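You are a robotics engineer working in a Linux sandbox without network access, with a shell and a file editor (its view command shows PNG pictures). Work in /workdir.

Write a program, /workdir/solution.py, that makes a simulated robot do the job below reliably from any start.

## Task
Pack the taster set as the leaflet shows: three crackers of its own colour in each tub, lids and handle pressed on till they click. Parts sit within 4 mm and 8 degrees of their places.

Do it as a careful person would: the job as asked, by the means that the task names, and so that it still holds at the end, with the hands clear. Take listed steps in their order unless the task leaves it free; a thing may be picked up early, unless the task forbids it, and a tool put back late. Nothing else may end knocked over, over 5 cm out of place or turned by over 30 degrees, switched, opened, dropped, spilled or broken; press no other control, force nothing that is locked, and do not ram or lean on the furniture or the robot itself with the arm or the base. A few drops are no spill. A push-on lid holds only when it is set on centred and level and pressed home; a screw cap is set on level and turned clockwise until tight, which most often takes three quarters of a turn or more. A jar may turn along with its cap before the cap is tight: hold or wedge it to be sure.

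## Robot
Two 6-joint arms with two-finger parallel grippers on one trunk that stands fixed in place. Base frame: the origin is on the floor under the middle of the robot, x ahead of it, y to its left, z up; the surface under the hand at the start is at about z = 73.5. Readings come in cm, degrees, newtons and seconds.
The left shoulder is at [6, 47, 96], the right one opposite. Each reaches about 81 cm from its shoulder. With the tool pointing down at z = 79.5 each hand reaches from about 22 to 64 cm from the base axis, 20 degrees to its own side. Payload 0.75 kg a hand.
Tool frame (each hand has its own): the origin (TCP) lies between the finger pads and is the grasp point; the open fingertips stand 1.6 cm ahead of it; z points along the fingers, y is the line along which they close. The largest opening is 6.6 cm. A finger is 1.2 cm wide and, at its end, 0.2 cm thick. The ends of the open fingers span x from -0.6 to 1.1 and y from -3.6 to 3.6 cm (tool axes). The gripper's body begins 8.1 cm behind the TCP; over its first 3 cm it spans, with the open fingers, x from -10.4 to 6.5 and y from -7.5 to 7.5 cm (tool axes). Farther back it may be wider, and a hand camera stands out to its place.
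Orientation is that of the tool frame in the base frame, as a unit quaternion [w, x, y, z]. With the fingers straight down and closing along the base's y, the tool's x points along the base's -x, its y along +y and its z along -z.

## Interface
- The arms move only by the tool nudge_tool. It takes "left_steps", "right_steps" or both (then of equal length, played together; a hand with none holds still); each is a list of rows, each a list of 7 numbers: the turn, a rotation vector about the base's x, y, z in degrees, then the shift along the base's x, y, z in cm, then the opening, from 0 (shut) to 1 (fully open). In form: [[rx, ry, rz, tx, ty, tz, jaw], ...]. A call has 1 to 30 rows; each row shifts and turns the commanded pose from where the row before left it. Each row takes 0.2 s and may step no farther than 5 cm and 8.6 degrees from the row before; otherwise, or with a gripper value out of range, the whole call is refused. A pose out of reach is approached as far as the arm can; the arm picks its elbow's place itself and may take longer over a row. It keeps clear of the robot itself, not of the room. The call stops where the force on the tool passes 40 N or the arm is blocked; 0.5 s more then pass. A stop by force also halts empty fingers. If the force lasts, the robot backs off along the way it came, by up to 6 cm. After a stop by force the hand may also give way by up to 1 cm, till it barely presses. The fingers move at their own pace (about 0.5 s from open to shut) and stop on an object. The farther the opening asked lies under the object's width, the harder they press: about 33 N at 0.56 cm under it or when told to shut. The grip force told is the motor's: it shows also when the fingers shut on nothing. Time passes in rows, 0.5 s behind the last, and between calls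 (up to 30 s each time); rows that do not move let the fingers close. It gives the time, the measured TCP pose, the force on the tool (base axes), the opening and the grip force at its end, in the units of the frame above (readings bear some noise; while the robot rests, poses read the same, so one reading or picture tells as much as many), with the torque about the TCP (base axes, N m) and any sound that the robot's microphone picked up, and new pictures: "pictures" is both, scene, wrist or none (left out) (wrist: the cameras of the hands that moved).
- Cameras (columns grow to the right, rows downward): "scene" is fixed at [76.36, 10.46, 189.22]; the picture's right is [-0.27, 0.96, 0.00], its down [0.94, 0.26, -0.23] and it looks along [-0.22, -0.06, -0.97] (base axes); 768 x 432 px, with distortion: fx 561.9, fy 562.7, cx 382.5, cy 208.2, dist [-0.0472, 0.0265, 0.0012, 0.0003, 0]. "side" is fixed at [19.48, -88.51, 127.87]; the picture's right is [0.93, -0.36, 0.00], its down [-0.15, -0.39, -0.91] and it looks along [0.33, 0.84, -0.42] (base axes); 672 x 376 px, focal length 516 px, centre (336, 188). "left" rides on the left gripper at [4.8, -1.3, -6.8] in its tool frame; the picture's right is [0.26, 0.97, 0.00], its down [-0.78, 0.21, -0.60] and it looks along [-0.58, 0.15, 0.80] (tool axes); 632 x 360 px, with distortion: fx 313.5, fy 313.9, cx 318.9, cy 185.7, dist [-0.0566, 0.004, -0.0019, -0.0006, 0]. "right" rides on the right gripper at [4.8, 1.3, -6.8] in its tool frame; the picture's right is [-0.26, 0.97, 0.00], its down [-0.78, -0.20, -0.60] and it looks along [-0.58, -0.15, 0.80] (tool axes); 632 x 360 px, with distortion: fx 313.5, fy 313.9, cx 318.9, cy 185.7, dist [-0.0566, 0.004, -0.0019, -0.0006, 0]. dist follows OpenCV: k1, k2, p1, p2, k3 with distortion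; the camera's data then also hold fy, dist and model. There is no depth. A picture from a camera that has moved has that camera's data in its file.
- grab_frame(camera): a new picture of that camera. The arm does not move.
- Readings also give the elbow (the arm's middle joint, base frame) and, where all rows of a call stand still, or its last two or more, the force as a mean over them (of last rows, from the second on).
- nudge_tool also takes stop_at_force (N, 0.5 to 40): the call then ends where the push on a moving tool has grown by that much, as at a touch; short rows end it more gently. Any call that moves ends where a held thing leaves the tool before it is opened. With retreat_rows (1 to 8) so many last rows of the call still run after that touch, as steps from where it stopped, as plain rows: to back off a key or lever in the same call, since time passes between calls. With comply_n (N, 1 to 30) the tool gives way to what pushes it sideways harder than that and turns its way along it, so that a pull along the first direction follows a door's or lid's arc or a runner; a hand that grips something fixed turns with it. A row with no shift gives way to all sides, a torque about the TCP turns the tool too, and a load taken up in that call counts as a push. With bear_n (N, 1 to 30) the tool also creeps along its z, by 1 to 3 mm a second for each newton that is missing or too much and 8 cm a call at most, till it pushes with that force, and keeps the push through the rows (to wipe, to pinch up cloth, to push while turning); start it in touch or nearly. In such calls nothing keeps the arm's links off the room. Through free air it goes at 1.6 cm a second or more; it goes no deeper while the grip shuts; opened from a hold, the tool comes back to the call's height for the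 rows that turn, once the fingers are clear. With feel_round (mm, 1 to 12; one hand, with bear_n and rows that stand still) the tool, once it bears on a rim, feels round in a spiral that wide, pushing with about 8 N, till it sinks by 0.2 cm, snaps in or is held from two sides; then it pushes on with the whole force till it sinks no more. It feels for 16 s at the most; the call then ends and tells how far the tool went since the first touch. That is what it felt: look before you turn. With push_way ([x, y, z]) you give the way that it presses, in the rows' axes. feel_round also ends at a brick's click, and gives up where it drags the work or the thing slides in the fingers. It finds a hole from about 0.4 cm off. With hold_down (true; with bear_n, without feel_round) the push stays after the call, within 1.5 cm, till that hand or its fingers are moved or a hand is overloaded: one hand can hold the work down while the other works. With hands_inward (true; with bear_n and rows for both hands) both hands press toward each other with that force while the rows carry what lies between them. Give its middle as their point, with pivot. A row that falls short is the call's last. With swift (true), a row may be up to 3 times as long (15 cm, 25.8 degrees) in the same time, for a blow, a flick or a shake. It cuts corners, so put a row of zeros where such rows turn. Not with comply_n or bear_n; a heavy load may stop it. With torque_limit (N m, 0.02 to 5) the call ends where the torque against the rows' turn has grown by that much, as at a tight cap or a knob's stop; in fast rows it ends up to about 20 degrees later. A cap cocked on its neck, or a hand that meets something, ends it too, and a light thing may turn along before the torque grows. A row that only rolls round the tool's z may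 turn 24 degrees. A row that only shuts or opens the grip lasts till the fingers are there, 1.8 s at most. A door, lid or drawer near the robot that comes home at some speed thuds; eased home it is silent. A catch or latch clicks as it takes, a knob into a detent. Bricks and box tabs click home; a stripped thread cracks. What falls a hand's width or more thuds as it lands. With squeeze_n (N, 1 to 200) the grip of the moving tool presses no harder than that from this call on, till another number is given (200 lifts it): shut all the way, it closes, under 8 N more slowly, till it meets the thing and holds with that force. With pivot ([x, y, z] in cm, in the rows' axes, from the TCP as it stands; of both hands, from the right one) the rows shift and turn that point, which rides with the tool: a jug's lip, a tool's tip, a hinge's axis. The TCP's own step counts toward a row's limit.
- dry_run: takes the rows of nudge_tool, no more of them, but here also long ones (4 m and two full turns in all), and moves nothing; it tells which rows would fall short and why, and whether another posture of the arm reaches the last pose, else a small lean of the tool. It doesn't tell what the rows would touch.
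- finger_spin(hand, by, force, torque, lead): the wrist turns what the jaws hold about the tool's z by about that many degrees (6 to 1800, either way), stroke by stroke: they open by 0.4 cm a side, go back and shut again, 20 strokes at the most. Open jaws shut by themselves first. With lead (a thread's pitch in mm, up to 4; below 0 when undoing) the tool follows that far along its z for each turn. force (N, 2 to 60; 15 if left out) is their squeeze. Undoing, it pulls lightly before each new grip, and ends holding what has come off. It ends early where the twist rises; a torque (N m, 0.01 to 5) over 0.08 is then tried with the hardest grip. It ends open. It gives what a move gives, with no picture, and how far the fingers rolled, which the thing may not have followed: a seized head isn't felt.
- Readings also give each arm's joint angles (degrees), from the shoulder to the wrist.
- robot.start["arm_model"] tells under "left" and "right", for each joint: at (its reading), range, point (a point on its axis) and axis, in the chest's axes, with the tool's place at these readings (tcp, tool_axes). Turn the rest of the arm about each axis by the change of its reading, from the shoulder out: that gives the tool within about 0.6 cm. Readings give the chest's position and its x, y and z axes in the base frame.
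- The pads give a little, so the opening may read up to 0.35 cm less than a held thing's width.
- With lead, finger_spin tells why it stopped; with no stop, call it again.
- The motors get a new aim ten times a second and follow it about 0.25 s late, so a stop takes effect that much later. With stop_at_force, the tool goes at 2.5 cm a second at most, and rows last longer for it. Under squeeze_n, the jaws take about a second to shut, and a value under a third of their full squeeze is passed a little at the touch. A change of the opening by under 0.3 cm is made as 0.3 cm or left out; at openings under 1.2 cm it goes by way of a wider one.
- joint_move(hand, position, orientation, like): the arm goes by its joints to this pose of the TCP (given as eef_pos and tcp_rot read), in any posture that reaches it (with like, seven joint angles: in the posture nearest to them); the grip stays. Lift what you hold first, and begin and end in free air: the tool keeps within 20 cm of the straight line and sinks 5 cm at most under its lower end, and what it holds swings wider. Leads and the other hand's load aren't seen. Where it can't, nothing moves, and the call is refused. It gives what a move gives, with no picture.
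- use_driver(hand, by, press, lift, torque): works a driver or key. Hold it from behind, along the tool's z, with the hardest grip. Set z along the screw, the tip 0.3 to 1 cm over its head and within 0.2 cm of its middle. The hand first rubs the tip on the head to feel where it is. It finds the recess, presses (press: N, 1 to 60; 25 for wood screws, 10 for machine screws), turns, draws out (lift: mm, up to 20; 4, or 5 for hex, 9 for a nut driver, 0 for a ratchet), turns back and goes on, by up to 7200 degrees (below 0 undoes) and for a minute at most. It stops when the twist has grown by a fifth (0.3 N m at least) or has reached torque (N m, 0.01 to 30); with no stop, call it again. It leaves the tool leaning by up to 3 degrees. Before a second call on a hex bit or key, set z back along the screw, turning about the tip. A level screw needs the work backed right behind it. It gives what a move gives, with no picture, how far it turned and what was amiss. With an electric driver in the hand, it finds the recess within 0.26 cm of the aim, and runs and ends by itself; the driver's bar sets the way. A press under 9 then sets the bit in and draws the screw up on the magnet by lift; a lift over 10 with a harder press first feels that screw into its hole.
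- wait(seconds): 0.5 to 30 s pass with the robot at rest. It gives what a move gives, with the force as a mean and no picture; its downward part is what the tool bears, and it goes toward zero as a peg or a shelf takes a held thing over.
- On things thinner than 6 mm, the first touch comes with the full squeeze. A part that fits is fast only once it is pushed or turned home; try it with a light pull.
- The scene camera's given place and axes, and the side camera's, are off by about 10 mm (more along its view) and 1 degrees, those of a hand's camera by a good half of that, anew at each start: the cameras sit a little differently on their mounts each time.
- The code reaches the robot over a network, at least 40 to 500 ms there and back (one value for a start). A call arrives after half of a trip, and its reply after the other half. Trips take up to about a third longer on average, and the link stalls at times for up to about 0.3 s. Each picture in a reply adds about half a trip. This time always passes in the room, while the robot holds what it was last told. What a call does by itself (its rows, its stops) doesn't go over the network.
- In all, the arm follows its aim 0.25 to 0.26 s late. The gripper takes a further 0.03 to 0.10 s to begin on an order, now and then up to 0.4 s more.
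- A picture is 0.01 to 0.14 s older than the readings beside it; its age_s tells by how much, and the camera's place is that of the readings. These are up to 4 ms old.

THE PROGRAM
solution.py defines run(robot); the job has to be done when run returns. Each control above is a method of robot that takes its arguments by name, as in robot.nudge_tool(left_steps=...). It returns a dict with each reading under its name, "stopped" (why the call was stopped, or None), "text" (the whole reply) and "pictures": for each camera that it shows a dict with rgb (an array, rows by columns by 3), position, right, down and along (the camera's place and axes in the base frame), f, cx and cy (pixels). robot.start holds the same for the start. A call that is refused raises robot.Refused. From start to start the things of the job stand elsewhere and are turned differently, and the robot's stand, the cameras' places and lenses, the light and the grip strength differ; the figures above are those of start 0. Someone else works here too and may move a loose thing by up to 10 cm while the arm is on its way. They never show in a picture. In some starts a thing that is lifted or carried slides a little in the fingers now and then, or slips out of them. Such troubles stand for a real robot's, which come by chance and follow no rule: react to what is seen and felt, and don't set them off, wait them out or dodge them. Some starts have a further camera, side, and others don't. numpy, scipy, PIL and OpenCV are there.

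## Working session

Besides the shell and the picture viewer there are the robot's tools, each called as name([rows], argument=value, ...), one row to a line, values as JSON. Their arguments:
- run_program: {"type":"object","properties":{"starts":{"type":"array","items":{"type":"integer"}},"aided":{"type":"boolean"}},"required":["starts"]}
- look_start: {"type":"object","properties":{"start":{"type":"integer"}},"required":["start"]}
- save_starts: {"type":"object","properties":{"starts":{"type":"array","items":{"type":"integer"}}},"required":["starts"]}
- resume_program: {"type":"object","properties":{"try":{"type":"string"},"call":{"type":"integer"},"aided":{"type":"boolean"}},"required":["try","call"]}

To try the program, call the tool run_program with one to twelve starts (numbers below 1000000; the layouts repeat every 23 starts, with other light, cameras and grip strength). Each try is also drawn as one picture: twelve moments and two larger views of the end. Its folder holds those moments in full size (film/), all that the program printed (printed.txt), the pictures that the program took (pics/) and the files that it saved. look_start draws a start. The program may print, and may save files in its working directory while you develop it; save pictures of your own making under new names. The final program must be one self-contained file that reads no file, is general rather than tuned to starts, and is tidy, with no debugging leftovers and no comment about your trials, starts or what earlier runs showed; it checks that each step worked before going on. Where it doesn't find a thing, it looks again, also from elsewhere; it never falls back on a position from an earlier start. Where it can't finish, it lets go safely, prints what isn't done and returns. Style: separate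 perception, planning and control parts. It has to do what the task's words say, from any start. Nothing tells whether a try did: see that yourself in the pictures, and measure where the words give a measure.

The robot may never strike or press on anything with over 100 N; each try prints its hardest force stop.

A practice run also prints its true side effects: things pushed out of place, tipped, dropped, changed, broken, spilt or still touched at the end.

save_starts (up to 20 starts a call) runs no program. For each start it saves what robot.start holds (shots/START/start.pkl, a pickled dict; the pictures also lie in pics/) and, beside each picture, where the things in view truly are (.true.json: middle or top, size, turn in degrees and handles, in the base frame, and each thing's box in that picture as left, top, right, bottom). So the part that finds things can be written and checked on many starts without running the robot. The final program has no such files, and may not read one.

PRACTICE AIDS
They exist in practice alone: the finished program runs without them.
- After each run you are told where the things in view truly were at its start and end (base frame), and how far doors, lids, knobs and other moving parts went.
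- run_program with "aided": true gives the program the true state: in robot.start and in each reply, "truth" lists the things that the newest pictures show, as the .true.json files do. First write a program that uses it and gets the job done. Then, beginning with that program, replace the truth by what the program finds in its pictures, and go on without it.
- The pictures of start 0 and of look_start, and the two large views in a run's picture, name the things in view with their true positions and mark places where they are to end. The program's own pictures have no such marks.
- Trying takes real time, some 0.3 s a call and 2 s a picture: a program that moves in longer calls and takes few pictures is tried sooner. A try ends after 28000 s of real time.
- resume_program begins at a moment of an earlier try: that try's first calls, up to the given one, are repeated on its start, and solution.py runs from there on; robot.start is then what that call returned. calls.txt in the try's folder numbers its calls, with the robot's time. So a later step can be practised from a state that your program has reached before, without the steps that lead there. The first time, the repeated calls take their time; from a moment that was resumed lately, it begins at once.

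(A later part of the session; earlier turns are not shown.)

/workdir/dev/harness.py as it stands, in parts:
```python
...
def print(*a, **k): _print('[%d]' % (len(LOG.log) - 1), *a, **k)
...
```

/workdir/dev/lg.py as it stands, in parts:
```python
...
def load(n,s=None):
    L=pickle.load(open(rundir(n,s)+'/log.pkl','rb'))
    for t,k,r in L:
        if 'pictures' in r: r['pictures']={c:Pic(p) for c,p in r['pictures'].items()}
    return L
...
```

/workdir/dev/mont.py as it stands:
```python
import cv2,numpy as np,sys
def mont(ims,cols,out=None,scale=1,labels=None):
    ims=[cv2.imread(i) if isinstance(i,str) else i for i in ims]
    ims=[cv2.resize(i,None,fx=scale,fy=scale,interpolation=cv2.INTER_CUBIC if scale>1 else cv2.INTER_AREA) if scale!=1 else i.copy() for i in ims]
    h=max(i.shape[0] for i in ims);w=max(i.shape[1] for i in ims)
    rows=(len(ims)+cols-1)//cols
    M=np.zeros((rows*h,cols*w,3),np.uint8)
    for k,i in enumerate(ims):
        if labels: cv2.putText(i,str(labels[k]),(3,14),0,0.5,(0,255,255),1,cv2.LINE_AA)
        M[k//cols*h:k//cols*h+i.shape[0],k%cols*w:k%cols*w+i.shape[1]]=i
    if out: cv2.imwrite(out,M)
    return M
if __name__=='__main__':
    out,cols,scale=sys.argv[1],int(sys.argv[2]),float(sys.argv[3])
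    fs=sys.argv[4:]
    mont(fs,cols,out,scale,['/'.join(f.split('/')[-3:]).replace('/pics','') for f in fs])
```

```bash
cd /workdir && sed -n 312,372p src/20_perception.py; for f in x5 x6 x7; do echo "#### $f"; cat dev/$f.py; done
```

```text
    return pieces


def cracker_edges(eye, colour):
    points = np.vstack([circle(radius, z, 48)[0] for radius, z in CRACKER_PROFILE])
    middle = UP * CRACKER_HEIGHT / 2
    ray = unit(middle - eye)
    across = unit(np.cross(ray, [0.6, 0.8, 0]))
    outward = circle(1, 0, 40)[0][:, :2] @ [across, np.cross(ray, across)]
    flat = (points - eye) / ((points - eye) @ ray)[:, None]
    return [Edges(points[np.argmax(flat @ outward.T, 0)], np.cross(ray, outward), tint=colour, inside=middle, shaded=True)]


def handle_edges(eye, sunk=0.0):
    """The handle's outline, without the lowest `sunk` cm of its legs."""
    length, half_width, half_height = HANDLE_GRIP
    angle = (np.arange(8) + 0.5) * np.pi / 16
    x, z = BOSS_X - HANDLE_BEND, HANDLE_HEIGHT - HANDLE_BEND
    pieces = []
    for end in (-1, 1):
        pieces += [segment((end * BOSS_X, 0, sunk + 0.5), (end * BOSS_X, 0, z), 24),
                   segment((end * x, 0, HANDLE_HEIGHT), (end * (length + 0.5), 0, HANDLE_HEIGHT), 12),
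                   (np.c_[end * (x + HANDLE_BEND * np.cos(angle)), 0 * angle, z + HANDLE_BEND * np.sin(angle)],
                    np.c_[-end * np.sin(angle), 0 * angle, np.cos(angle)])]
    middle, tangents = joined(pieces)
    across = unit(np.cross(tangents, eye - middle)) * HANDLE_RADIUS
    pieces = [Edges(middle + way * across, tangents, tint="pink", inside=middle) for way in (-1, 1)]
    middle, tangents = segment((0.4 - length, 0, HANDLE_HEIGHT), (length - 0.4, 0, HANDLE_HEIGHT), 20)
    across = unit(np.cross(tangents, eye - middle))
    corner = np.sign(across) * [0, half_width - GRIP_CORNER, half_height - GRIP_CORNER] + GRIP_CORNER * across
    return pieces + [Edges(middle + way * corner, tangents, tint="pink", inside=middle) for way in (-1, 1)]


def stand_edges(eye):
    length, width, top = STAND
    corners = [(-length, -width, top), (length, -width, top), (length, width, top), (-length, width, top)]
    points, tangents = joined(segment(corners[k], corners[(k + 1) % 4], (40, 10)[k % 2]) for k in range(4))
    points[faces_eye(points, tangents, eye), 2] = 0.16
    return [Edges(points, tangents, tint="orange", inside=(0, 0, top / 2))]


# ---- Calibration ----

def find_mount(reply, side):
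    """The hand camera's pose in the tool's frame, from the outlines of the open fingers."""
    picture = reply["pictures"][side]
    told = inverse(forward(side, read_joints(reply, side))) @ told_camera(picture)
    view = View(picture, told)
    edges = finger_edges(reply[side + "_gripper_width"])
    dark = cv2.GaussianBlur((view.value < 0.28).astype(np.float32), (0, 0), 3)
    shifts = np.array(list(itertools.product(np.arange(-1.8, 1.81, 0.2), repeat=3)))
    score = 0
    for finger in edges:
        inward = unit(np.cross(finger.tangents, finger.points - view.eye)) * 0.15
        inward *= np.sign(np.sum(inward * (finger.inside - finger.points), 1))[:, None]
        for way in (1, -1):
            score = score + way * sample(dark, view.project(finger.points + way * inward + shifts[:, None])).sum(1)
    view.frame = shifted(told, -shifts[np.argmax(score)])
    fit = fit_edges([view], np.eye(4), lambda eye: edges, np.r_[[0.6] * 3, [0.6 * DEG] * 3], (12, 8, 4, 2, 2))
    return inverse(fit.frame) @ view.frame if fit.good(70, 0.6) else None

#### x5
NONE=np.zeros((0,4))
def go(h,goal,obs,load=np.zeros((0,3)),**k):
    h.trim=np.r_[0,0,h.SAG,0,0,0]
    return route(h.side,h.pose,goal,np.vstack([hand_points(h.opening),load]),obs)
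def obstacles(skip=()):
    o=[posts(standing(67.4,3.4,np.pi/2),np.linspace(-12,12,13),1.5,12.8)]
    for c in COLOURS:
        if c+' tub' not in skip: o.append(posts(truth(c+' taster tub'),[0],2.6,7.2))
        if c+' lid' not in skip: o.append(posts(truth(c+' lid'),[0],2.9,1.2))
    if 'carrier' not in skip: o.append(posts(truth('carrier'),np.linspace(-10,10,9),4.3,2.5))
    return np.vstack(o)
def run(robot):
    j=XJob(robot); j.calibrate('left'); j.calibrate('right')
    R,L=j.hands['right'],j.hands['left']
    # survey views
    for h,ts in((R,((45,-35),(48,-15),(62,-30))),(L,((50,33),(62,5)))):
        for t in ts:
            for sl in range(25,70,5):
                T=viewpoint(h.model,np.r_[t,TABLE],42,bearing(h.side,t),sl*DEG)
                if reachable(h.side,T): break
            h.look(T); print('survey',t,sl,T[:3,3])
        h.move(rest_pose(h.side))
    # table touch
    for h,p,lean in((R,(32,-15),0),(R,(34,-10),25),(L,(33,14),0)):
        T=grasp_pose(np.r_[p,TABLE+1.2],bearing(h.side,p),lean*DEG,0)
        h.move(*go(h,T,obstacles())); h.set_jaws(4.0); print('arrive',h.arrive(T))
        for k in range(9):
            h.shift((0,0,-.25)); tips=apply(h.pose,[[x,y*2,TIP_Z] for x in(TIP_FRONT,TIP_BACK) for y in(-1,1)])
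            print('tips',tips[:,2]-TABLE,'F',h.force)
        h.shift((0,0,5)); h.set_jaws(6.6)
        if h is L or lean: h.move(*go(h,rest_pose(h.side),obstacles()))
    checkpoint(j)
    # carrier
    c=j.cal.carrier; best=(np.inf,)
    for side in SIDES:
        for da in range(-60,61,10):
            for lean in range(5,41,5):
                az=bearing(side,c[:3,3])+da*DEG; T=grasp_pose(c[:3,3]+[0,0,1.5],az,lean*DEG,.35)
                if abs(np.cos(az-heading(c)))<.5: continue
                for yaw in(90,-90):
                    G=standing(29,0,yaw*DEG); T2=G@inverse(c)@T; cost=strain(side,T)+strain(side,T2)+(lean/25)**2
                    if cost<best[0]: best=(cost,side,T,T2,G,da,lean)
    _,side,T,T2,G,da,lean=best; h=j.hands[side]; print('carrier plan',side,da,lean,best[0])
    v=h.look(*go(h,raised(T,9),obstacles())); f=fit_edges([v],c,carrier_edges,FREE); print('fit',f.agreeing,f.share,dd(f.frame,c))
    T=shifted(T,f.frame[:3,3]-c[:3,3]); print('arrive',h.arrive(raised(T,2.5),.15)); h.look(); h.shift((0,0,-2.5),speed=1); print(dd(h.pose,T)); h.grip(25); st(h,'grip')
    held=inverse(h.pose)@f.frame; load=apply(held,[[x,y,0] for x in np.linspace(-13,13,9) for y in(-4,4)])
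    h.shift((0,0,4),speed=1.5); v=h.look(); f=fit_edges([v],v.tool@held,carrier_edges,FREE); print('held',f.agreeing,f.share,dd(f.frame,v.tool@held)); tell('carrier')
    T2=G@inverse(held); h.move(*go(h,raised(T2,2.5),obstacles(['carrier']),load),speed=3); print('arrive',h.arrive(raised(T2,1.2),.3)); h.shift((0,0,-1.4),speed=.5); st(h,'down'); h.set_jaws(6.6); h.shift((0,0,6),speed=2)
    v=h.look(viewpoint(h.model,G[:3,3],30,bearing(side,G[:3,3]),30*DEG)); f=fit_edges([v],G,carrier_edges,FREE,(12,8,5,3,2)); print('placed',f.agreeing,f.share,dd(f.frame,G)); tell('carrier')
    j.cal.new_place(f.frame); j.cal.add(v,f); h.move(rest_pose(side))
    for k in SIDES: j.calibrate(k,((28,0,20,0),(26,40,35,0),(26,-30,40,0)))
    checkpoint(j)
#### x6
NONE=np.zeros((0,4))
def go(h,goal,obs,load=np.zeros((0,3)),**k):
    h.trim=np.r_[0,0,h.SAG,0,0,0]
    return route(h.side,h.pose,goal,np.vstack([hand_points(h.opening),load]),obs)
def obstacles(skip=()):
    o=[posts(standing(67.4,3.4,np.pi/2),np.linspace(-12,12,13),1.5,12.8)]
    for c in COLOURS:
        if c+' tub' not in skip: o.append(posts(truth(c+' taster tub'),[0],2.6,7.2))
        if c+' lid' not in skip: o.append(posts(truth(c+' lid'),[0],2.9,1.2))
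    if 'carrier' not in skip: o.append(posts(truth('carrier'),np.linspace(-10,10,9),4.3,2.5))
    return np.vstack(o)
def plan(side,p,depth,goal,obs,opening=6.6,axis=None):
    best=(np.inf,)
    for lean in range(5,46,5):
        a=min(((strain(side,T)+crowding(apply(T,hand_points(opening)),obs),da,T) for da in range(-45,46,15) for T in [grasp_pose(p,bearing(side,p)+da*DEG,lean*DEG,depth)]),key=lambda x:x[0])
        b=min(((strain(side,T)+(3*np.sin(az-axis)**2),da,T) for da in range(-45,46,15) for az in [bearing(side,goal)+da*DEG] for T in [grasp_pose(goal,az,lean*DEG,depth)]),key=lambda x:x[0])
        c=a[0]+b[0]+(lean/25)**2
        if c<best[0]: best=(c,a[2],b[2],lean,a[1],b[1])
    print('plan',best[0],best[3:]); return best[1:3]
def run(robot):
    j=resumed(); R,L=j.hands['right'],j.hands['left']; C=j.cal.carrier; done=[]
    for col in COLOURS:
        h=R; t=truth(col+' taster tub'); S=C@pose((SOCKET_X[col],0,PLATE[2])); obs=obstacles([col+' tub']); ol=lambda e:tub_edges(e,col)
        T,T2=plan('right',t[:3,3]+[0,0,5.6],.7,S[:3,3]+[0,0,5.6],obs,axis=heading(C))
        v=h.look(*go(h,raised(T,6),obstacles())); f=fit_edges([v],t,ol,UPRIGHT,(16,10,6,3,2)); print(col,'fit',f.agreeing,f.share,dd(f.frame,t))
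        T=shifted(T,f.frame[:3,3]-t[:3,3]); print('arrive',h.arrive(raised(T,3),.15)); h.shift((0,0,-3),speed=1.5); print(dd(h.pose,T)); h.grip(12); st(h,'grip')
        held=inverse(h.pose)@f.frame; load=apply(held,circle(2.6,0,12)[0])
        v=h.look(raised(T,3),speed=1.5); f=fit_edges([v],v.tool@held,ol,FREE,(16,10,6,3,2)); print('held',f.agreeing,f.share,dd(f.frame,v.tool@held)); tell(col+' taster tub')
        v=h.look(*go(h,raised(T2,5),obs,load),speed=3); f=fit_edges([v],v.tool@held,ol,FREE,(16,10,6,3,2)); print('held',f.agreeing,f.share,dd(f.frame,v.tool@held)); tell(col+' taster tub')
        g=fit_edges([v],C,lambda e:carrier_edges(e,done),FREE); print('car',g.agreeing,g.share,dd(g.frame,C))
        held=inverse(v.tool)@f.frame; T2=shifted(T2,S[:3,3]-(T2@held)[:3,3])
        print('arrive',h.arrive(raised(T2,2.3),.08,held[:3,3]))
        for k in range(5): h.shift((0,0,-(1.5,.4,.25,.25,.25)[k]),speed=.75); print('down',(h.pose@held)[:3,3]-S[:3,3],h.force)
        h.set_jaws(6.0); v=h.look(raised(T2,6),speed=2); h.set_jaws(6.6); f=fit_edges([v],S,ol,FREE); print('seated',f.agreeing,f.share,dd(f.frame,S)); tell(col+' taster tub'); tell('carrier'); done.append(col)
    R.move(*go(R,rest_pose('right'),obstacles())); checkpoint(j)
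    h=L
    for col,p,z,sq in (('green',(43.8,20.2),.25,4),('orange',(39.2,23.0),.1,4),('red',(46.7,25.6),.5,6)):
        S=C@pose((SOCKET_X[col],0,PLATE[2]+TUB_HEIGHT)); p=np.r_[p,TRAY_FLOOR+z]+[0,.25,0]
        T=grasp_pose(p,bearing('left',p),0,0); T2=grasp_pose(S[:3,3],bearing('left',S[:3,3]),0,0)
        h.look(*go(h,raised(T,5),obstacles())); h.set_jaws(4.4); print('arrive',h.arrive(raised(T,2),.15)); h.shift((0,0,-2),speed=1); print(dd(h.pose,T)); h.look(); h.grip(sq); st(h,'grip')
        h.look(raised(T,3),speed=1.5); st(h,'up'); tell(col+' cracker')
        h.move(*go(h,raised(T2,3),obstacles()),speed=3); print('arrive',h.arrive(raised(T2,1),.1)); h.shift((0,0,-1.7),speed=.6); st(h,'in'); h.look(); h.set_jaws(h.opening+.5); st(h,'rel'); h.shift((0,0,4),speed=2); h.set_jaws(6.6); h.look(); tell(col+' cracker'); tell(col+' taster tub')
    L.move(*go(L,rest_pose('left'),obstacles())); checkpoint(j)
#### x7
NONE=np.zeros((0,4))
def go(h,goal,obs,load=np.zeros((0,3)),**k):
    h.trim=np.r_[0,0,h.SAG,0,0,0]
    return route(h.side,h.pose,goal,np.vstack([hand_points(h.opening),load]),obs)
def obstacles(skip=()):
    o=[posts(standing(67.4,3.4,np.pi/2),np.linspace(-12,12,13),1.5,12.8)]
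    for c in COLOURS:
        if c+' tub' not in skip: o.append(posts(truth(c+' taster tub'),[0],2.6,7.2))
        if c+' lid' not in skip: o.append(posts(truth(c+' lid'),[0],2.9,1.2))
    if 'carrier' not in skip: o.append(posts(truth('carrier'),np.linspace(-10,10,9),4.3,2.5))
    return np.vstack(o)
def plan(side,p,depth,goal,obs,opening=6.6,axis=None):
    best=(np.inf,)
    for lean in range(5,46,5):
        a=min(((strain(side,T)+crowding(apply(T,hand_points(opening)),obs),da,T) for da in range(-45,46,15) for T in [grasp_pose(p,bearing(side,p)+da*DEG,lean*DEG,depth)]),key=lambda x:x[0])
        b=min(((strain(side,T)+(3*np.sin(az-axis)**2),da,T) for da in range(-45,46,15) for az in [bearing(side,goal)+da*DEG] for T in [grasp_pose(goal,az,lean*DEG,depth)]),key=lambda x:x[0])
        c=a[0]+b[0]+(lean/25)**2
        if c<best[0]: best=(c,a[2],b[2],lean,a[1],b[1])
    print('plan',best[0],best[3:]); return best[1:3]
def run(robot):
    j=resumed(); R,L=j.hands['right'],j.hands['left']; C=j.cal.carrier
    h=L
    for col,p,z,sq in (('red',(47.0,37.7),.25,4),('orange',(52.1,35.2),.25,4),('red',(53.8,27.5),.25,4),('orange',(51.4,22.7),.25,4)):
        S=C@pose((SOCKET_X[col],0,PLATE[2]+TUB_HEIGHT)); p=np.r_[p,TRAY_FLOOR+z]+[0,.25,0]
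        T,T2=plan('left',p,0,S[:3,3],obstacles(),4.4,heading(C))
        h.move(*go(h,raised(T,3),obstacles())); h.set_jaws(4.4); print('arrive',h.arrive(raised(T,2),.15)); h.shift((0,0,-2),speed=1); h.grip(sq); st(h,'grip')
        h.move(*go(h,raised(T2,3),obstacles()),speed=3); print('arrive',h.arrive(raised(T2,1),.1)); h.shift((0,0,-1.7),speed=.6); st(h,'in'); h.set_jaws(h.opening+.4); st(h,'rel'); h.shift((0,0,4),speed=2); h.set_jaws(6.6); h.look(); tell(col+' cracker'); tell(col+' taster tub')
    L.look(*go(L,viewpoint(L.model,apply(C,(7.2,0,6)),20,-80*DEG,55*DEG),obstacles())); checkpoint(j)
    h=R; col='red'; t=truth('red lid'); S=C@pose((SOCKET_X[col],0,PLATE[2])); ol=lambda e:lid_edges(e,col); obs=obstacles(['red lid'])
    v=h.look(*go(h,viewpoint(h.model,apply(S,(0,0,6)),16,bearing('right',S[:3,3]),45*DEG),obs)); f=fit_edges([v],S,lambda e:tub_edges(e,col),FREE); print('tub',f.agreeing,f.share,dd(f.frame,S))
    S=pose(apply(f.frame,(0,0,TUB_HEIGHT)))
    T,T2=plan('right',t[:3,3]+[0,0,.55],.3,S[:3,3]+[0,0,.55],obs,axis=heading(C))
    v=h.look(*go(h,raised(T,5),obs)); f=fit_edges([v],t,ol,UPRIGHT,(16,10,6,3,2)); print(col,'fit',f.agreeing,f.share,dd(f.frame,t))
    T=shifted(T,f.frame[:3,3]-t[:3,3]); print('arrive',h.arrive(raised(T,2),.15)); h.shift((0,0,-2),speed=1); print(dd(h.pose,T)); h.grip(15); st(h,'grip')
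    held=inverse(h.pose)@f.frame; load=apply(held,circle(2.9,0,12)[0])
    v=h.look(*go(h,raised(T2,3),obs,load),speed=3); f=fit_edges([v],v.tool@held,ol,np.r_[[1]*3,[2*DEG]*3],(16,10,6,3,2)); print('held',f.agreeing,f.share,dd(f.frame,v.tool@held)); tell('red lid')
    held=inverse(v.tool)@f.frame; T2=shifted(T2,S[:3,3]-(T2@held)[:3,3])
    print('arrive',h.arrive(raised(T2,.8),.06,held[:3,3])); L.look(); tell('red lid'); tell('red taster tub'); checkpoint((j,held,S))
    for k in range(14):
        h.shift((0,0,-(.5 if k==0 else .25))); print('down',(h.pose@held)[:3,3]-S[:3,3],h.force,extra(h))
        if k%3==2: L.look(); tell('red lid')
        if h.reply['stopped']: break
    h.set_jaws(6.6); st(h); h.look(raised(T2,6),speed=2); L.look(); tell('red lid'); tell('red taster tub'); checkpoint((j,held,S))
```

```bash
cd /workdir && for f in x9 x10 x11 t10 pf lg; do echo "#### $f"; cat dev/$f.py; done; cat dev/ho.py
```

```text
#### x9
def go(h,goal,obs,load=np.zeros((0,3)),**k):
    h.trim=np.r_[0,0,h.SAG,0,0,0]
    return route(h.side,h.pose,goal,np.vstack([hand_points(h.opening),load]),obs)
def obstacles(C,stand=True):
    o=[posts(C,np.linspace(-10,10,9),4.3,8.3)]
    if stand: o.append(posts(standing(67.4,3.4,np.pi/2),np.linspace(-12,12,13),1.5,12.8))
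    return np.vstack(o)
def vp(h,p,d,sl=30,az=0):
    for s in range(sl,85,3):
        T=viewpoint(h.model,p,d,bearing(h.side,p)+az*DEG,s*DEG)
        if reachable(h.side,T): return T
    print('no viewpoint'); return T
def hfit(vs,H,sunk,sp=FREE,tag=''):
    f=fit_edges(vs,H,lambda e:handle_edges(e,sunk),sp,(16,10,6,3,2)); print('handle',tag,f.agreeing,round(f.share,2),dd(f.frame,H),'sd',np.sqrt(np.diag(np.linalg.inv(f.information+1e-6*np.eye(6))))*np.r_[1,1,1,[57.3]*3]); return f
def run(robot):
    j,_,_=resumed(); R,L=j.hands['right'],j.hands['left']; C=j.cal.carrier
    H=standing(67.35,3.4,np.pi/2,TABLE+12.14-HANDLE_HEIGHT)
    R.move(*go(R,rest_pose('right'),obstacles(C)))
    vs=[]
    for p,d,sl,az in (((0,0,4),32,50,10),((9,0,4),24,55,0)):
        vs.append(L.look(*go(L,vp(L,apply(H,p),d,sl,az),obstacles(C)))); f=hfit(vs[-1:],H,1.0,UPRIGHT)
    H=hfit(vs,H,1.0,UPRIGHT).frame
    p=apply(H,(BOSS_X,0,4.5)); T=grasp_pose(p,bearing('left',p),45*DEG,1.0); print('strain',strain('left',T))
    back=-unit(T[:3,2]*[1,1,0])
    L.move(*go(L,shifted(T,4*back+[0,0,1]),obstacles(C,False))); L.set_jaws(4.5); print('arrive',L.arrive(shifted(T,back*.01),.15,rise=2)); L.look(); checkpoint((j,H,T))
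    L.grip(30); st(L,'grip'); held=inverse(L.pose)@H; L.look()
    for k in range(4):
        L.shift((0,0,1.0),speed=.5); v=L.look(); print('up',dd(L.pose,T),L.force,extra(L)); hfit([v],v.tool@held,1.0)
    checkpoint((j,H,T,held))
    load=apply(held,[[x,0,0] for x in(-12,12)]); best=(np.inf,)
    G=grasp_pose(apply(H,(0,0,HANDLE_HEIGHT)),np.pi/2,25*DEG,.9)
    for x in (42,45,48):
        for y in (-20,-16,-12,-8,-4):
            for yaw in range(-60,31,15):
                M=standing(x,y,np.pi/2+yaw*DEG,TABLE+4)@inverse(H); c=strain('left',M@T)+strain('right',M@G)
                if c<best[0]: best=(c,x,y,yaw,M)
    print(best[:4]); M=best[4]
    L.move(*go(L,M@T,obstacles(C,False),load),speed=2.5); print('arrive',L.arrive(M@T,.5,rise=1.5)); H2=L.pose@held
    vs=[]
    for p,d,sl,az in (((0,0,5),32,40,30),((-11,0,2),20,50,30),((-11,0,2),18,50,0),((-3,0,6),28,30,0)):
        vs.append(R.look(vp(R,apply(H2,p),d,sl,az))); f=hfit(vs[-1:],H2,0)
    H2=hfit(vs,H2,0).frame
    R.look(vp(R,np.r_[67,3,74],35,45)); R.move(vp(R,apply(H2,(-3,0,6)),28,30))
    checkpoint((j,H2))
#### x10
def go(h,goal,obs,load=np.zeros((0,3)),**k):
    h.trim=np.r_[0,0,h.SAG,0,0,0]
    return route(h.side,h.pose,goal,np.vstack([hand_points(h.opening),load]),obs)
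def obstacles(C,stand=True):
    o=[posts(C,np.linspace(-10,10,9),4.3,8.3)]
    if stand: o.append(posts(standing(67.4,3.4,np.pi/2),np.linspace(-12,12,13),1.5,12.8))
    return np.vstack(o)
def vp(h,p,d,sl=30,az=0):
    for s in range(sl,85,3):
        T=viewpoint(h.model,p,d,bearing(h.side,p)+az*DEG,s*DEG)
        if reachable(h.side,T): return T
    print('no viewpoint'); return T
def hfit(vs,H,sunk,sp=FREE,tag=''):
    f=fit_edges(vs,H,lambda e:handle_edges(e,sunk),sp,(16,10,6,3,2)); print('handle',tag,f.agreeing,round(f.share,2),dd(f.frame,H),'sd',np.sqrt(np.diag(np.linalg.inv(f.information+1e-6*np.eye(6))))*np.r_[1,1,1,[57.3]*3]); return f
def run(robot):
    j,H=resumed(); R,L=j.hands['right'],j.hands['left']; C=j.cal.carrier
    v=R.look(vp(R,apply(H,(0,0,8)),24,25,-10)); H=hfit([v],H,0,np.r_[[.5]*3,[1*DEG]*3]).frame
    G=H@grasp_pose((0,0,HANDLE_HEIGHT),0,25*DEG,.7)
    v=R.look(raised(G,4)); f=hfit([v],H,0,np.r_[[.4]*3,[1*DEG]*3]); H=f.frame; G=H@grasp_pose((0,0,HANDLE_HEIGHT),0,25*DEG,.7)
    R.set_jaws(4); print('arrive',R.arrive(G,.12,rise=2.5),dd(R.pose,G)); v=R.look(); hfit([v],H,0); checkpoint((j,H))
    R.grip(33); st(R,'grip'); print(dd(R.pose,G)); held=inverse(R.pose)@H
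    L.set_jaws(5); st(L); L.shift(-5*unit(L.pose[:3,2]*[1,1,0]),speed=2); L.set_jaws(6.6); v=R.look(); hfit([v],R.pose@held,0)
    L.move(*go(L,rest_pose('left'),obstacles(C,False)))
    load=apply(held,[[x,0,0] for x in(-12,12)]); S=C@pose((0,0,BOSS_TOP)); T=S@inverse(held); print('strain',strain('right',T))
    R.move(*go(R,raised(T,2),obstacles(C,False),load),speed=2.5); print('arrive',R.arrive(raised(T,1.5),.2,held[:3,3],rise=2)); R.look(); checkpoint((j,held))
    for p,d,sl,az in (((3,0,5),30,45,25),((6,0,4),24,50,35),((0,0,5),30,50,50),((6,0,4),26,45,-60),((11,0,3),18,45,0)):
        V=vp(L,apply(C,p),d,sl,az); print(V[:3,3],joints_for('left',V)/DEG)
        v=L.look(V); f=hfit([v],R.pose@held,0); g=fit_edges([v],C,lambda e:carrier_edges(e,COLOURS),FREE); print('car',g.agreeing,g.share,dd(g.frame,C))
        print('  pegs',apply(inverse(g.frame)@f.frame,[[-BOSS_X,0,0],[BOSS_X,0,0]]).ravel())
        L.move(shifted(V,-6*V[:3,2]))
    checkpoint((j,held))
#### x11
def go(h,goal,obs,load=np.zeros((0,3)),**k):
    h.trim=np.r_[0,0,h.SAG,0,0,0]
    return route(h.side,h.pose,goal,np.vstack([hand_points(h.opening),load]),obs)
def obstacles(C,stand=True):
    o=[posts(C,np.linspace(-10,10,9),4.3,8.3)]
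    if stand: o.append(posts(standing(67.4,3.4,np.pi/2),np.linspace(-12,12,13),1.5,12.8))
    return np.vstack(o)
def vp(h,p,d,sl=30,az=0):
    for s in range(sl,85,3):
        T=viewpoint(h.model,p,d,bearing(h.side,p)+az*DEG,s*DEG)
        if reachable(h.side,T): return T
    print('no viewpoint'); return T
def hfit(vs,H,sunk,sp=FREE,tag=''):
    f=fit_edges(vs,H,lambda e:handle_edges(e,sunk),sp,(16,10,6,3,2)); print('handle',tag,f.agreeing,round(f.share,2),dd(f.frame,H),'sd',np.sqrt(np.diag(np.linalg.inv(f.information+1e-6*np.eye(6))))*np.r_[1,1,1,[57.3]*3]); return f
PEGS=np.array([[-BOSS_X,0,0],[BOSS_X,0,0]])
def measure(j,R,L,C,held,specs):
    vs=[];tools=[]
    for p,d,sl,az in specs:
        V=vp(L,apply(C,p),d,sl,az); vs.append(L.look(shifted(V,-3*V[:3,2]),V)); tools.append(R.model.true_pose(read_joints(L.reply,R.side)))
    ol=lambda e:carrier_edges(e,COLOURS)
    C=fit_edges(vs,C,ol,np.r_[.5,.5,.03,1e-4,1e-4,.02]).frame
    for v,t in zip(vs,tools):
        f=fit_edges([v],C,ol,np.r_[[.08]*3,[.15*DEG]*3],(4,3,2)); v.frame=inverse(t)@C@inverse(f.frame)@v.frame
    f=hfit(vs,held,0,np.r_[[.5]*3,[1.5*DEG]*3]); print('pegs',apply(inverse(C)@tools[-1]@f.frame,PEGS).ravel(),'C',C[:3,3],heading(C)/DEG)
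    return C,f.frame
def run(robot):
    j,held=resumed(); R,L=j.hands['right'],j.hands['left']; C=j.cal.carrier
    specs=(((3,0,5),30,45,25),((3,0,4),30,40,-50),((2,0,5),30,35,50))
    C,held=measure(j,R,L,C,held,specs); tell('handle'); tell('tub carrier')
    T=C@pose((0,0,BOSS_TOP))@inverse(held)
    print('arrive',R.arrive(raised(T,.4),.06,held[:3,3],rise=2),apply(inverse(C)@R.pose@held,PEGS).ravel())
    C,held=measure(j,R,L,C,held,specs[::-1]); tell('handle'); tell('tub carrier'); checkpoint((j,C,held))
    T=C@pose((0,0,BOSS_TOP))@inverse(held)
    print('arrive',R.arrive(raised(T,.3),.06,held[:3,3],rise=2),apply(inverse(C)@R.pose@held,PEGS).ravel())
    for k in range(12):
        R.shift((0,0,-.3)); print('down',apply(inverse(C)@R.pose@held,PEGS).ravel(),R.force,extra(R))
        if k%2: L.look(); tell('handle'); tell('tub carrier')
        if R.reply['stopped'] or R.force[2]>22: break
    checkpoint((j,C,held))
#### t10
import sys,time; sys.path.insert(0,'/workdir/dev')
from pf import *
L=load(12); N,M=pickle.load(open(rundir(12)+'/notes.pkl','rb')); M=models_of(M)
V=[WristView(L[i][2],M[s]) for i in range(1,22) for s in L[i][2].get('pictures',{}) if s in SIDES]; print(len(V))
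b=Bench(); t=time.time(); sc,b.carrier=search_carrier(V,WORK_AREA,np.arange(0,360,5)*DEG); print(sc,b.carrier[:2,3],time.time()-t)
print(search_stand(V,WORK_AREA))
for k in LOOKS:
    for c in COLOURS: print(k,c,[(round(s,2),f[:2,3].round(1).tolist()) for s,f in search_parts(V,k,c,WORK_AREA)],[t['centre'][:2] for t in L[0][2]['truth'] if k in t['name'] and c in t['name']])
t=time.time(); b.take_stock(V); print(time.time()-t,[(str(p),None if p.frame is None else p.frame[:2,3].tolist()) for p in b.parts])
f=TableMap(V,TABLE+.3,WORK_AREA,0,.2); ims=[]
for z in (.5,5.45):
    f=TableMap(V,TABLE+z,WORK_AREA,0,.15); rgb=sum(sample(v.rgb,p)*w[...,None] for v,p,w in zip(V,f.pixels,f.weights))/(sum(f.weights)[...,None]+1e-20); im=rgb[...,::-1].astype(np.uint8).copy()
    if z<1:
        for c in b.clutter: cv2.circle(im,tuple(((c-WORK_AREA[0])/.15)[::-1].astype(int)),1,(255,0,0),-1)
    ims+=[im,(np.stack([f.share('orange'),f.share('green'),f.share('red')],-1)*255).astype(np.uint8)]
mont(ims,2,'v/a.png',1,list('abcd'))
#### pf
import sys; sys.path.insert(0,'/workdir/dev')
from lg import *; G=lib(); globals().update(G)
def models_of(d):
    M={}
    for h,(o,f,m) in d.items(): a=ArmModel(h); a.offsets,a.flex,a.mount=o,f,m; M[h]=a
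    return M
def tr(r,name):
    t=[t for t in r['truth'] if all(w in t['name'] for w in name.split())][0]
    return standing(*t['centre'][:2],t['yaw']*DEG,t['foot_top_z'][0])
def overlay(v,frame,edges,S=4,half=None,raw=False,found=0):
    P=np.vstack([v.project(apply(frame,e.points)) for e in edges if len(e.points)])
    lo=np.maximum(P.min(0)-15,0).astype(int); hi=np.minimum(P.max(0)+15,[v.width,v.height]).astype(int)
    if half: c=((lo+hi)//2); lo=np.maximum(c-half,0); hi=lo+2*half
    im=cv2.resize(np.clip(v.rgb[lo[1]:hi[1],lo[0]:hi[0],::-1],0,255).astype(np.uint8),None,fx=S,fy=S,interpolation=cv2.INTER_CUBIC)
    if not raw:
        for p in P: cv2.circle(im,tuple(np.round(((p-lo+.5)*S-.5)*4).astype(int)),4,(255,255,0),-1,cv2.LINE_AA,2)
    if found:
        for e in edges:
            for p in find_edges(v,frame,e,found)[1]: cv2.circle(im,tuple(np.round(((p-lo+.5)*S-.5)*4).astype(int)),4,(0,255,255),-1,cv2.LINE_AA,2)
    return im
def pfit(views,frame,outline,g,gs,spread,wob=(.04,.1*DEG),reaches=(6,4,3,2,2)):
    """outline(g,eye) must keep its point set for small changes of g"""
    g=np.array(g,float); g0=g.copy(); n=len(g); frames=[frame.copy() for v in views]; W=np.zeros((len(views),6)); D=np.zeros(6)
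    for reach in reaches:
        rows=[];rs=[]
        for k,v in enumerate(views):
            F=nudged(frame,D+W[k]); eye=apply(inverse(F),v.eye); E=outline(g,eye); Es=[outline(g+e*1e-5,eye) for e in np.eye(n)]
            for i,e in enumerate(E):
                p,u,nn,w,_=find_edges(v,F,e,reach)
                if not len(p): continue
                idx=np.argmin(np.linalg.norm(p[:,None]-e.points[None],axis=2),1)
                f=lambda F,P:((v.project(apply(F,P))-u)*nn).sum(1)
                r=f(F,p); J=np.zeros((len(r),n+6+6*len(views)))
                for a in range(n): J[:,a]=(f(F,Es[a][i].points[idx])-r)/1e-5
                for a in range(6): J[:,n+a]=J[:,n+6+6*k+a]=(f(nudged(F,np.eye(6)[a]*1e-5),p)-r)/1e-5
                rows.append(J*np.sqrt(w)[:,None]); rs.append(r*np.sqrt(w))
        J=np.vstack(rows); r=np.concatenate(rs); x=np.r_[g-g0,D,W.ravel()]; P=1/np.r_[gs,spread,np.tile(np.repeat(wob,3),len(views))]**2; d=np.zeros(len(x))
        for sc in np.geomspace(reach,max(.5,reach/5),8):
            w=1/(1+((r+J@d)/sc)**2); H=(J.T*w)@J+np.diag(P); d=-np.linalg.solve(H,(J.T*w)@r+P*x)
        x=x+d; g=g0+x[:n]; D=x[n:n+6]; W=x[n+6:].reshape(-1,6)
    print('n',len(r),'med',np.median(abs(r+J@d)).round(2),'g',g.round(3).tolist(),'+-',np.sqrt(np.diag(np.linalg.inv(H)))[:n].round(3),'D',D*np.r_[1,1,1,[57.3]*3]); print(W*np.r_[1,1,1,[57.3]*3])
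    return g,[nudged(frame,D+w) for w in W]
def cone_sides(eye,r0,z0,r1,z1,n,x=0.0):
    e=eye-[x,0,0]; k=(r1-r0)/(z1-z0); d=np.hypot(*e[:2]); c=(r0+k*(e[2]-z0))/d
    if abs(c)>=1: return np.zeros((0,3)),np.zeros((0,3))
    a=np.arctan2(e[1],e[0]); out=[]
    for s in(-1,1):
        u=np.array([np.cos(a+s*np.arccos(c)),np.sin(a+s*np.arccos(c)),0]); out.append(segment(u*r0+[x,0,z0],u*r1+[x,0,z1],n))
    return joined(out)
def ray(v,px):
    n=cv2.undistortPoints(np.array([[px]],float),np.array([[v.focal[0],0,v.centre[0]],[0,v.focal[1],v.centre[1]],[0,0,1]]),v.lens)[0,0]
    return v.frame[:3,:3]@unit(np.r_[n,1])
def tri(obs):
    A=0;b=0
    for v,px in obs:
        d=ray(v,px); P=np.eye(3)-np.outer(d,d); A=A+P; b=b+P@v.eye
    return np.linalg.solve(A,b)
def tube(c,r,eye):
    p,t=c; to=eye-p; to=to-t*np.sum(to*t,1)[:,None]; d=np.linalg.norm(to,axis=1)[:,None]; to=to/d; s=np.cross(t,to)
    return [(p+r*(r/d*to+k*np.sqrt(1-(r/d)**2)*s),t) for k in(-1,1)]
#### lg
import pickle,glob,cv2,numpy as np,sys
sys.path.insert(0,'/workdir/dev')
from mont import mont
np.set_printoptions(precision=2,suppress=True,linewidth=220)
def rundir(n,s=None): return sorted(glob.glob('/workdir/runs/%03d_start%s'%(int(n),'*' if s is None else s)))[0]
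class Pic(dict):
    def __getitem__(s,k):
        v=dict.__getitem__(s,k)
        return cv2.imdecode(v,1) if k=='rgb' and v.ndim<3 else v
def load(n,s=None):
    L=pickle.load(open(rundir(n,s)+'/log.pkl','rb'))
    for t,k,r in L:
        if 'pictures' in r: r['pictures']={c:Pic(p) for c,p in r['pictures'].items()}
    return L
def lib():
    g={}
    for f in sorted(glob.glob('/workdir/src/*.py')): exec(compile(open(f).read(),f,'exec'),g)
    return g
if __name__=='__main__':
    L=load(*sys.argv[1].split('_')); out,cols,scale=sys.argv[2],int(sys.argv[3]),float(sys.argv[4]); ims=[];lab=[]
    for a in sys.argv[5:]:
        r=a.split(':')[0].split('-')
        for i in range(int(r[0]),min(int(r[-1])+1,len(L))):
          for c,p in L[i][2].get('pictures',{}).items():
            if ':' in a and a.split(':')[1]!=c: continue
            ims.append(p['rgb'][...,::-1].copy()); lab.append(f'{i} {c}')
    mont(ims,cols,out,scale,lab); print(lab)
import sys; sys.path.insert(0,'/workdir/dev')
from pf import *
from scipy.spatial import cKDTree
def body(opening):
    P=[hand_points(opening)[:28]]
    for xs,ys,zs in (((-4,4),(-7.5,7.5),(-8.1,-12)),((-10.4,-4),(-2.8,2.8),(-8.1,-15)),((3.5,6.5),(-2.8,2.8),(-6,-9)),((-4,4),(-4,4),(-12,-24))):
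        P.append(list(itertools.product(*[np.linspace(a,b,int(abs(b-a)/1.5)+2) for a,b in (xs,ys,zs)])))
    return np.vstack(P)
B=body(4); tree=cKDTree(B)
H=standing(67,0,np.pi/2,TABLE+.8)
for zg in (3.5,6):
  for az in (-15,-30,-45,-60):
    for lean in (40,50):
      T=grasp_pose(apply(H,(BOSS_X,0,zg)),az*DEG,lean*DEG,1.0); row=[]
      for way,tl,sh in ((1,0,0),(1,15,0),(1,25,0),(1,35,0),(1,0,3),(1,15,3),(1,25,3),(-1,0,0),(-1,0,3)):
        G=grasp_pose(apply(H,(-sh,0,HANDLE_HEIGHT)),way*np.pi/2,tl*DEG,.9)
        row.append(tree.query(apply(inverse(T)@G,B))[0].min())
      print(zg,az,lean,np.array(row).round(1), round(strain('left',T),1))
```

View /workdir/start0/pics/000_scene.png

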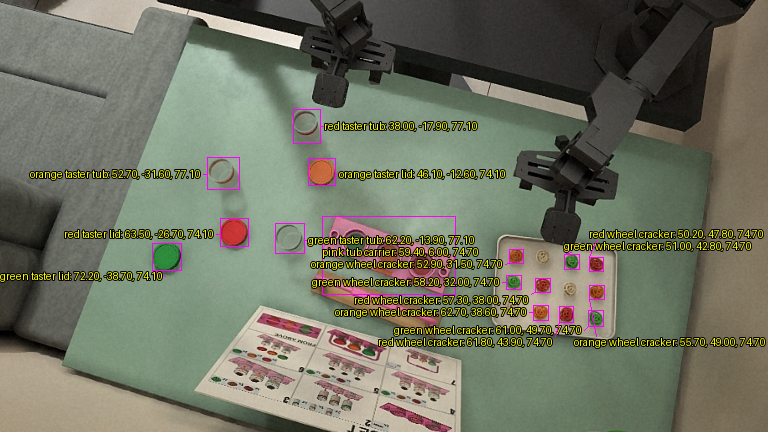

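```bash
cd /workdir && python dev/lg.py 12 v/a.png 3 0.9 5-21 && python - <<'E'
import json
d=json.load(open('/workdir/shots/15/pics/000_scene.true.json'))
for t in (d if isinstance(d,list) else d.get('things',d)): print(t)
E
```

```text
['5 left', '6 left', '7 left', '8 left', '10 right', '11 right', '12 right', '13 right', '14 right', '16 right', '17 right', '18 right', '20 left', '21 left']
{'name': 'pink tub carrier', 'centre': [45.3, 3.0, 74.7], 'size': [26.4, 8.4, 2.5], 'yaw': 178.0, 'tilt': 0, 'foot_top_z': [73.5, 76.0], 'box': [331, 147, 420, 217]}
{'name': 'green taster tub', 'centre': [42.6, -25.7, 77.1], 'size': [5.1, 5.1, 7.2], 'yaw': 43.0, 'tilt': 0, 'foot_top_z': [73.5, 80.7], 'box': [303, 251, 325, 270]}
{'name': 'green wheel cracker', 'centre': [44.6, 33.2, 74.7], 'size': [3.0, 3.0, 1.6], 'yaw': -163.0, 'tilt': 0, 'foot_top_z': [73.9, 75.5], 'box': [420, 92, 429, 101]}
{'name': 'green wheel cracker', 'centre': [43.8, 20.2, 74.7], 'size': [3.0, 3.0, 1.6], 'yaw': 109.0, 'tilt': 0, 'foot_top_z': [73.9, 75.5], 'box': [396, 126, 406, 135]}
{'name': 'green wheel cracker', 'centre': [56.7, 32.6, 74.7], 'size': [3.0, 3.0, 1.6], 'yaw': -119.0, 'tilt': 0, 'foot_top_z': [73.9, 75.5], 'box': [453, 113, 463, 123]}
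{'name': 'orange taster tub', 'centre': [50.4, -37.4, 77.1], 'size': [5.1, 5.1, 7.2], 'yaw': -163.0, 'tilt': 0, 'foot_top_z': [73.5, 80.7], 'box': [305, 301, 326, 322]}
{'name': 'orange wheel cracker', 'centre': [39.2, 23.0, 74.7], 'size': [3.0, 3.0, 1.6], 'yaw': -127.0, 'tilt': 0, 'foot_top_z': [73.9, 75.5], 'box': [388, 110, 398, 120]}
{'name': 'orange wheel cracker', 'centre': [52.1, 35.2, 74.7], 'size': [3.0, 3.0, 1.6], 'yaw': 56.0, 'tilt': 0, 'foot_top_z': [73.9, 75.5], 'box': [444, 98, 454, 108]}
{'name': 'orange wheel cracker', 'centre': [51.4, 22.7, 74.7], 'size': [3.0, 3.0, 1.6], 'yaw': 39.0, 'tilt': 0, 'foot_top_z': [73.9, 75.5], 'box': [422, 131, 432, 141]}
{'name': 'red taster tub', 'centre': [54.5, -26.7, 77.1], 'size': [5.1, 5.1, 7.2], 'yaw': 42.0, 'tilt': 0, 'foot_top_z': [73.5, 80.7], 'box': [338, 276, 357, 296]}
{'name': 'red wheel cracker', 'centre': [47.0, 37.7, 74.7], 'size': [3.0, 3.0, 1.6], 'yaw': 53.0, 'tilt': 0, 'foot_top_z': [73.9, 75.5], 'box': [434, 84, 444, 93]}
{'name': 'red wheel cracker', 'centre': [46.7, 25.6, 74.7], 'size': [3.0, 3.0, 1.6], 'yaw': -45.0, 'tilt': 0, 'foot_top_z': [73.9, 75.5], 'box': [413, 115, 423, 125]}
{'name': 'red wheel cracker', 'centre': [53.8, 27.5, 74.7], 'size': [3.0, 3.0, 1.6], 'yaw': 142.0, 'tilt': 0, 'foot_top_z': [73.9, 75.5], 'box': [437, 122, 446, 132]}
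{'name': 'green taster lid', 'centre': [69.8, -39.4, 74.1], 'size': [5.8, 5.8, 1.2], 'yaw': 50.0, 'tilt': 0, 'foot_top_z': [73.5, 74.6], 'box': [362, 340, 383, 363]}
{'name': 'orange taster lid', 'centre': [68.8, -17.4, 74.1], 'size': [5.8, 5.8, 1.2], 'yaw': 1.0, 'tilt': 0, 'foot_top_z': [73.5, 74.6], 'box': [398, 272, 419, 292]}
{'name': 'red taster lid', 'centre': [45.6, -9.9, 74.1], 'size': [5.8, 5.8, 1.2], 'yaw': -35.0, 'tilt': 0, 'foot_top_z': [73.5, 74.6], 'box': [345, 209, 364, 228]}
```

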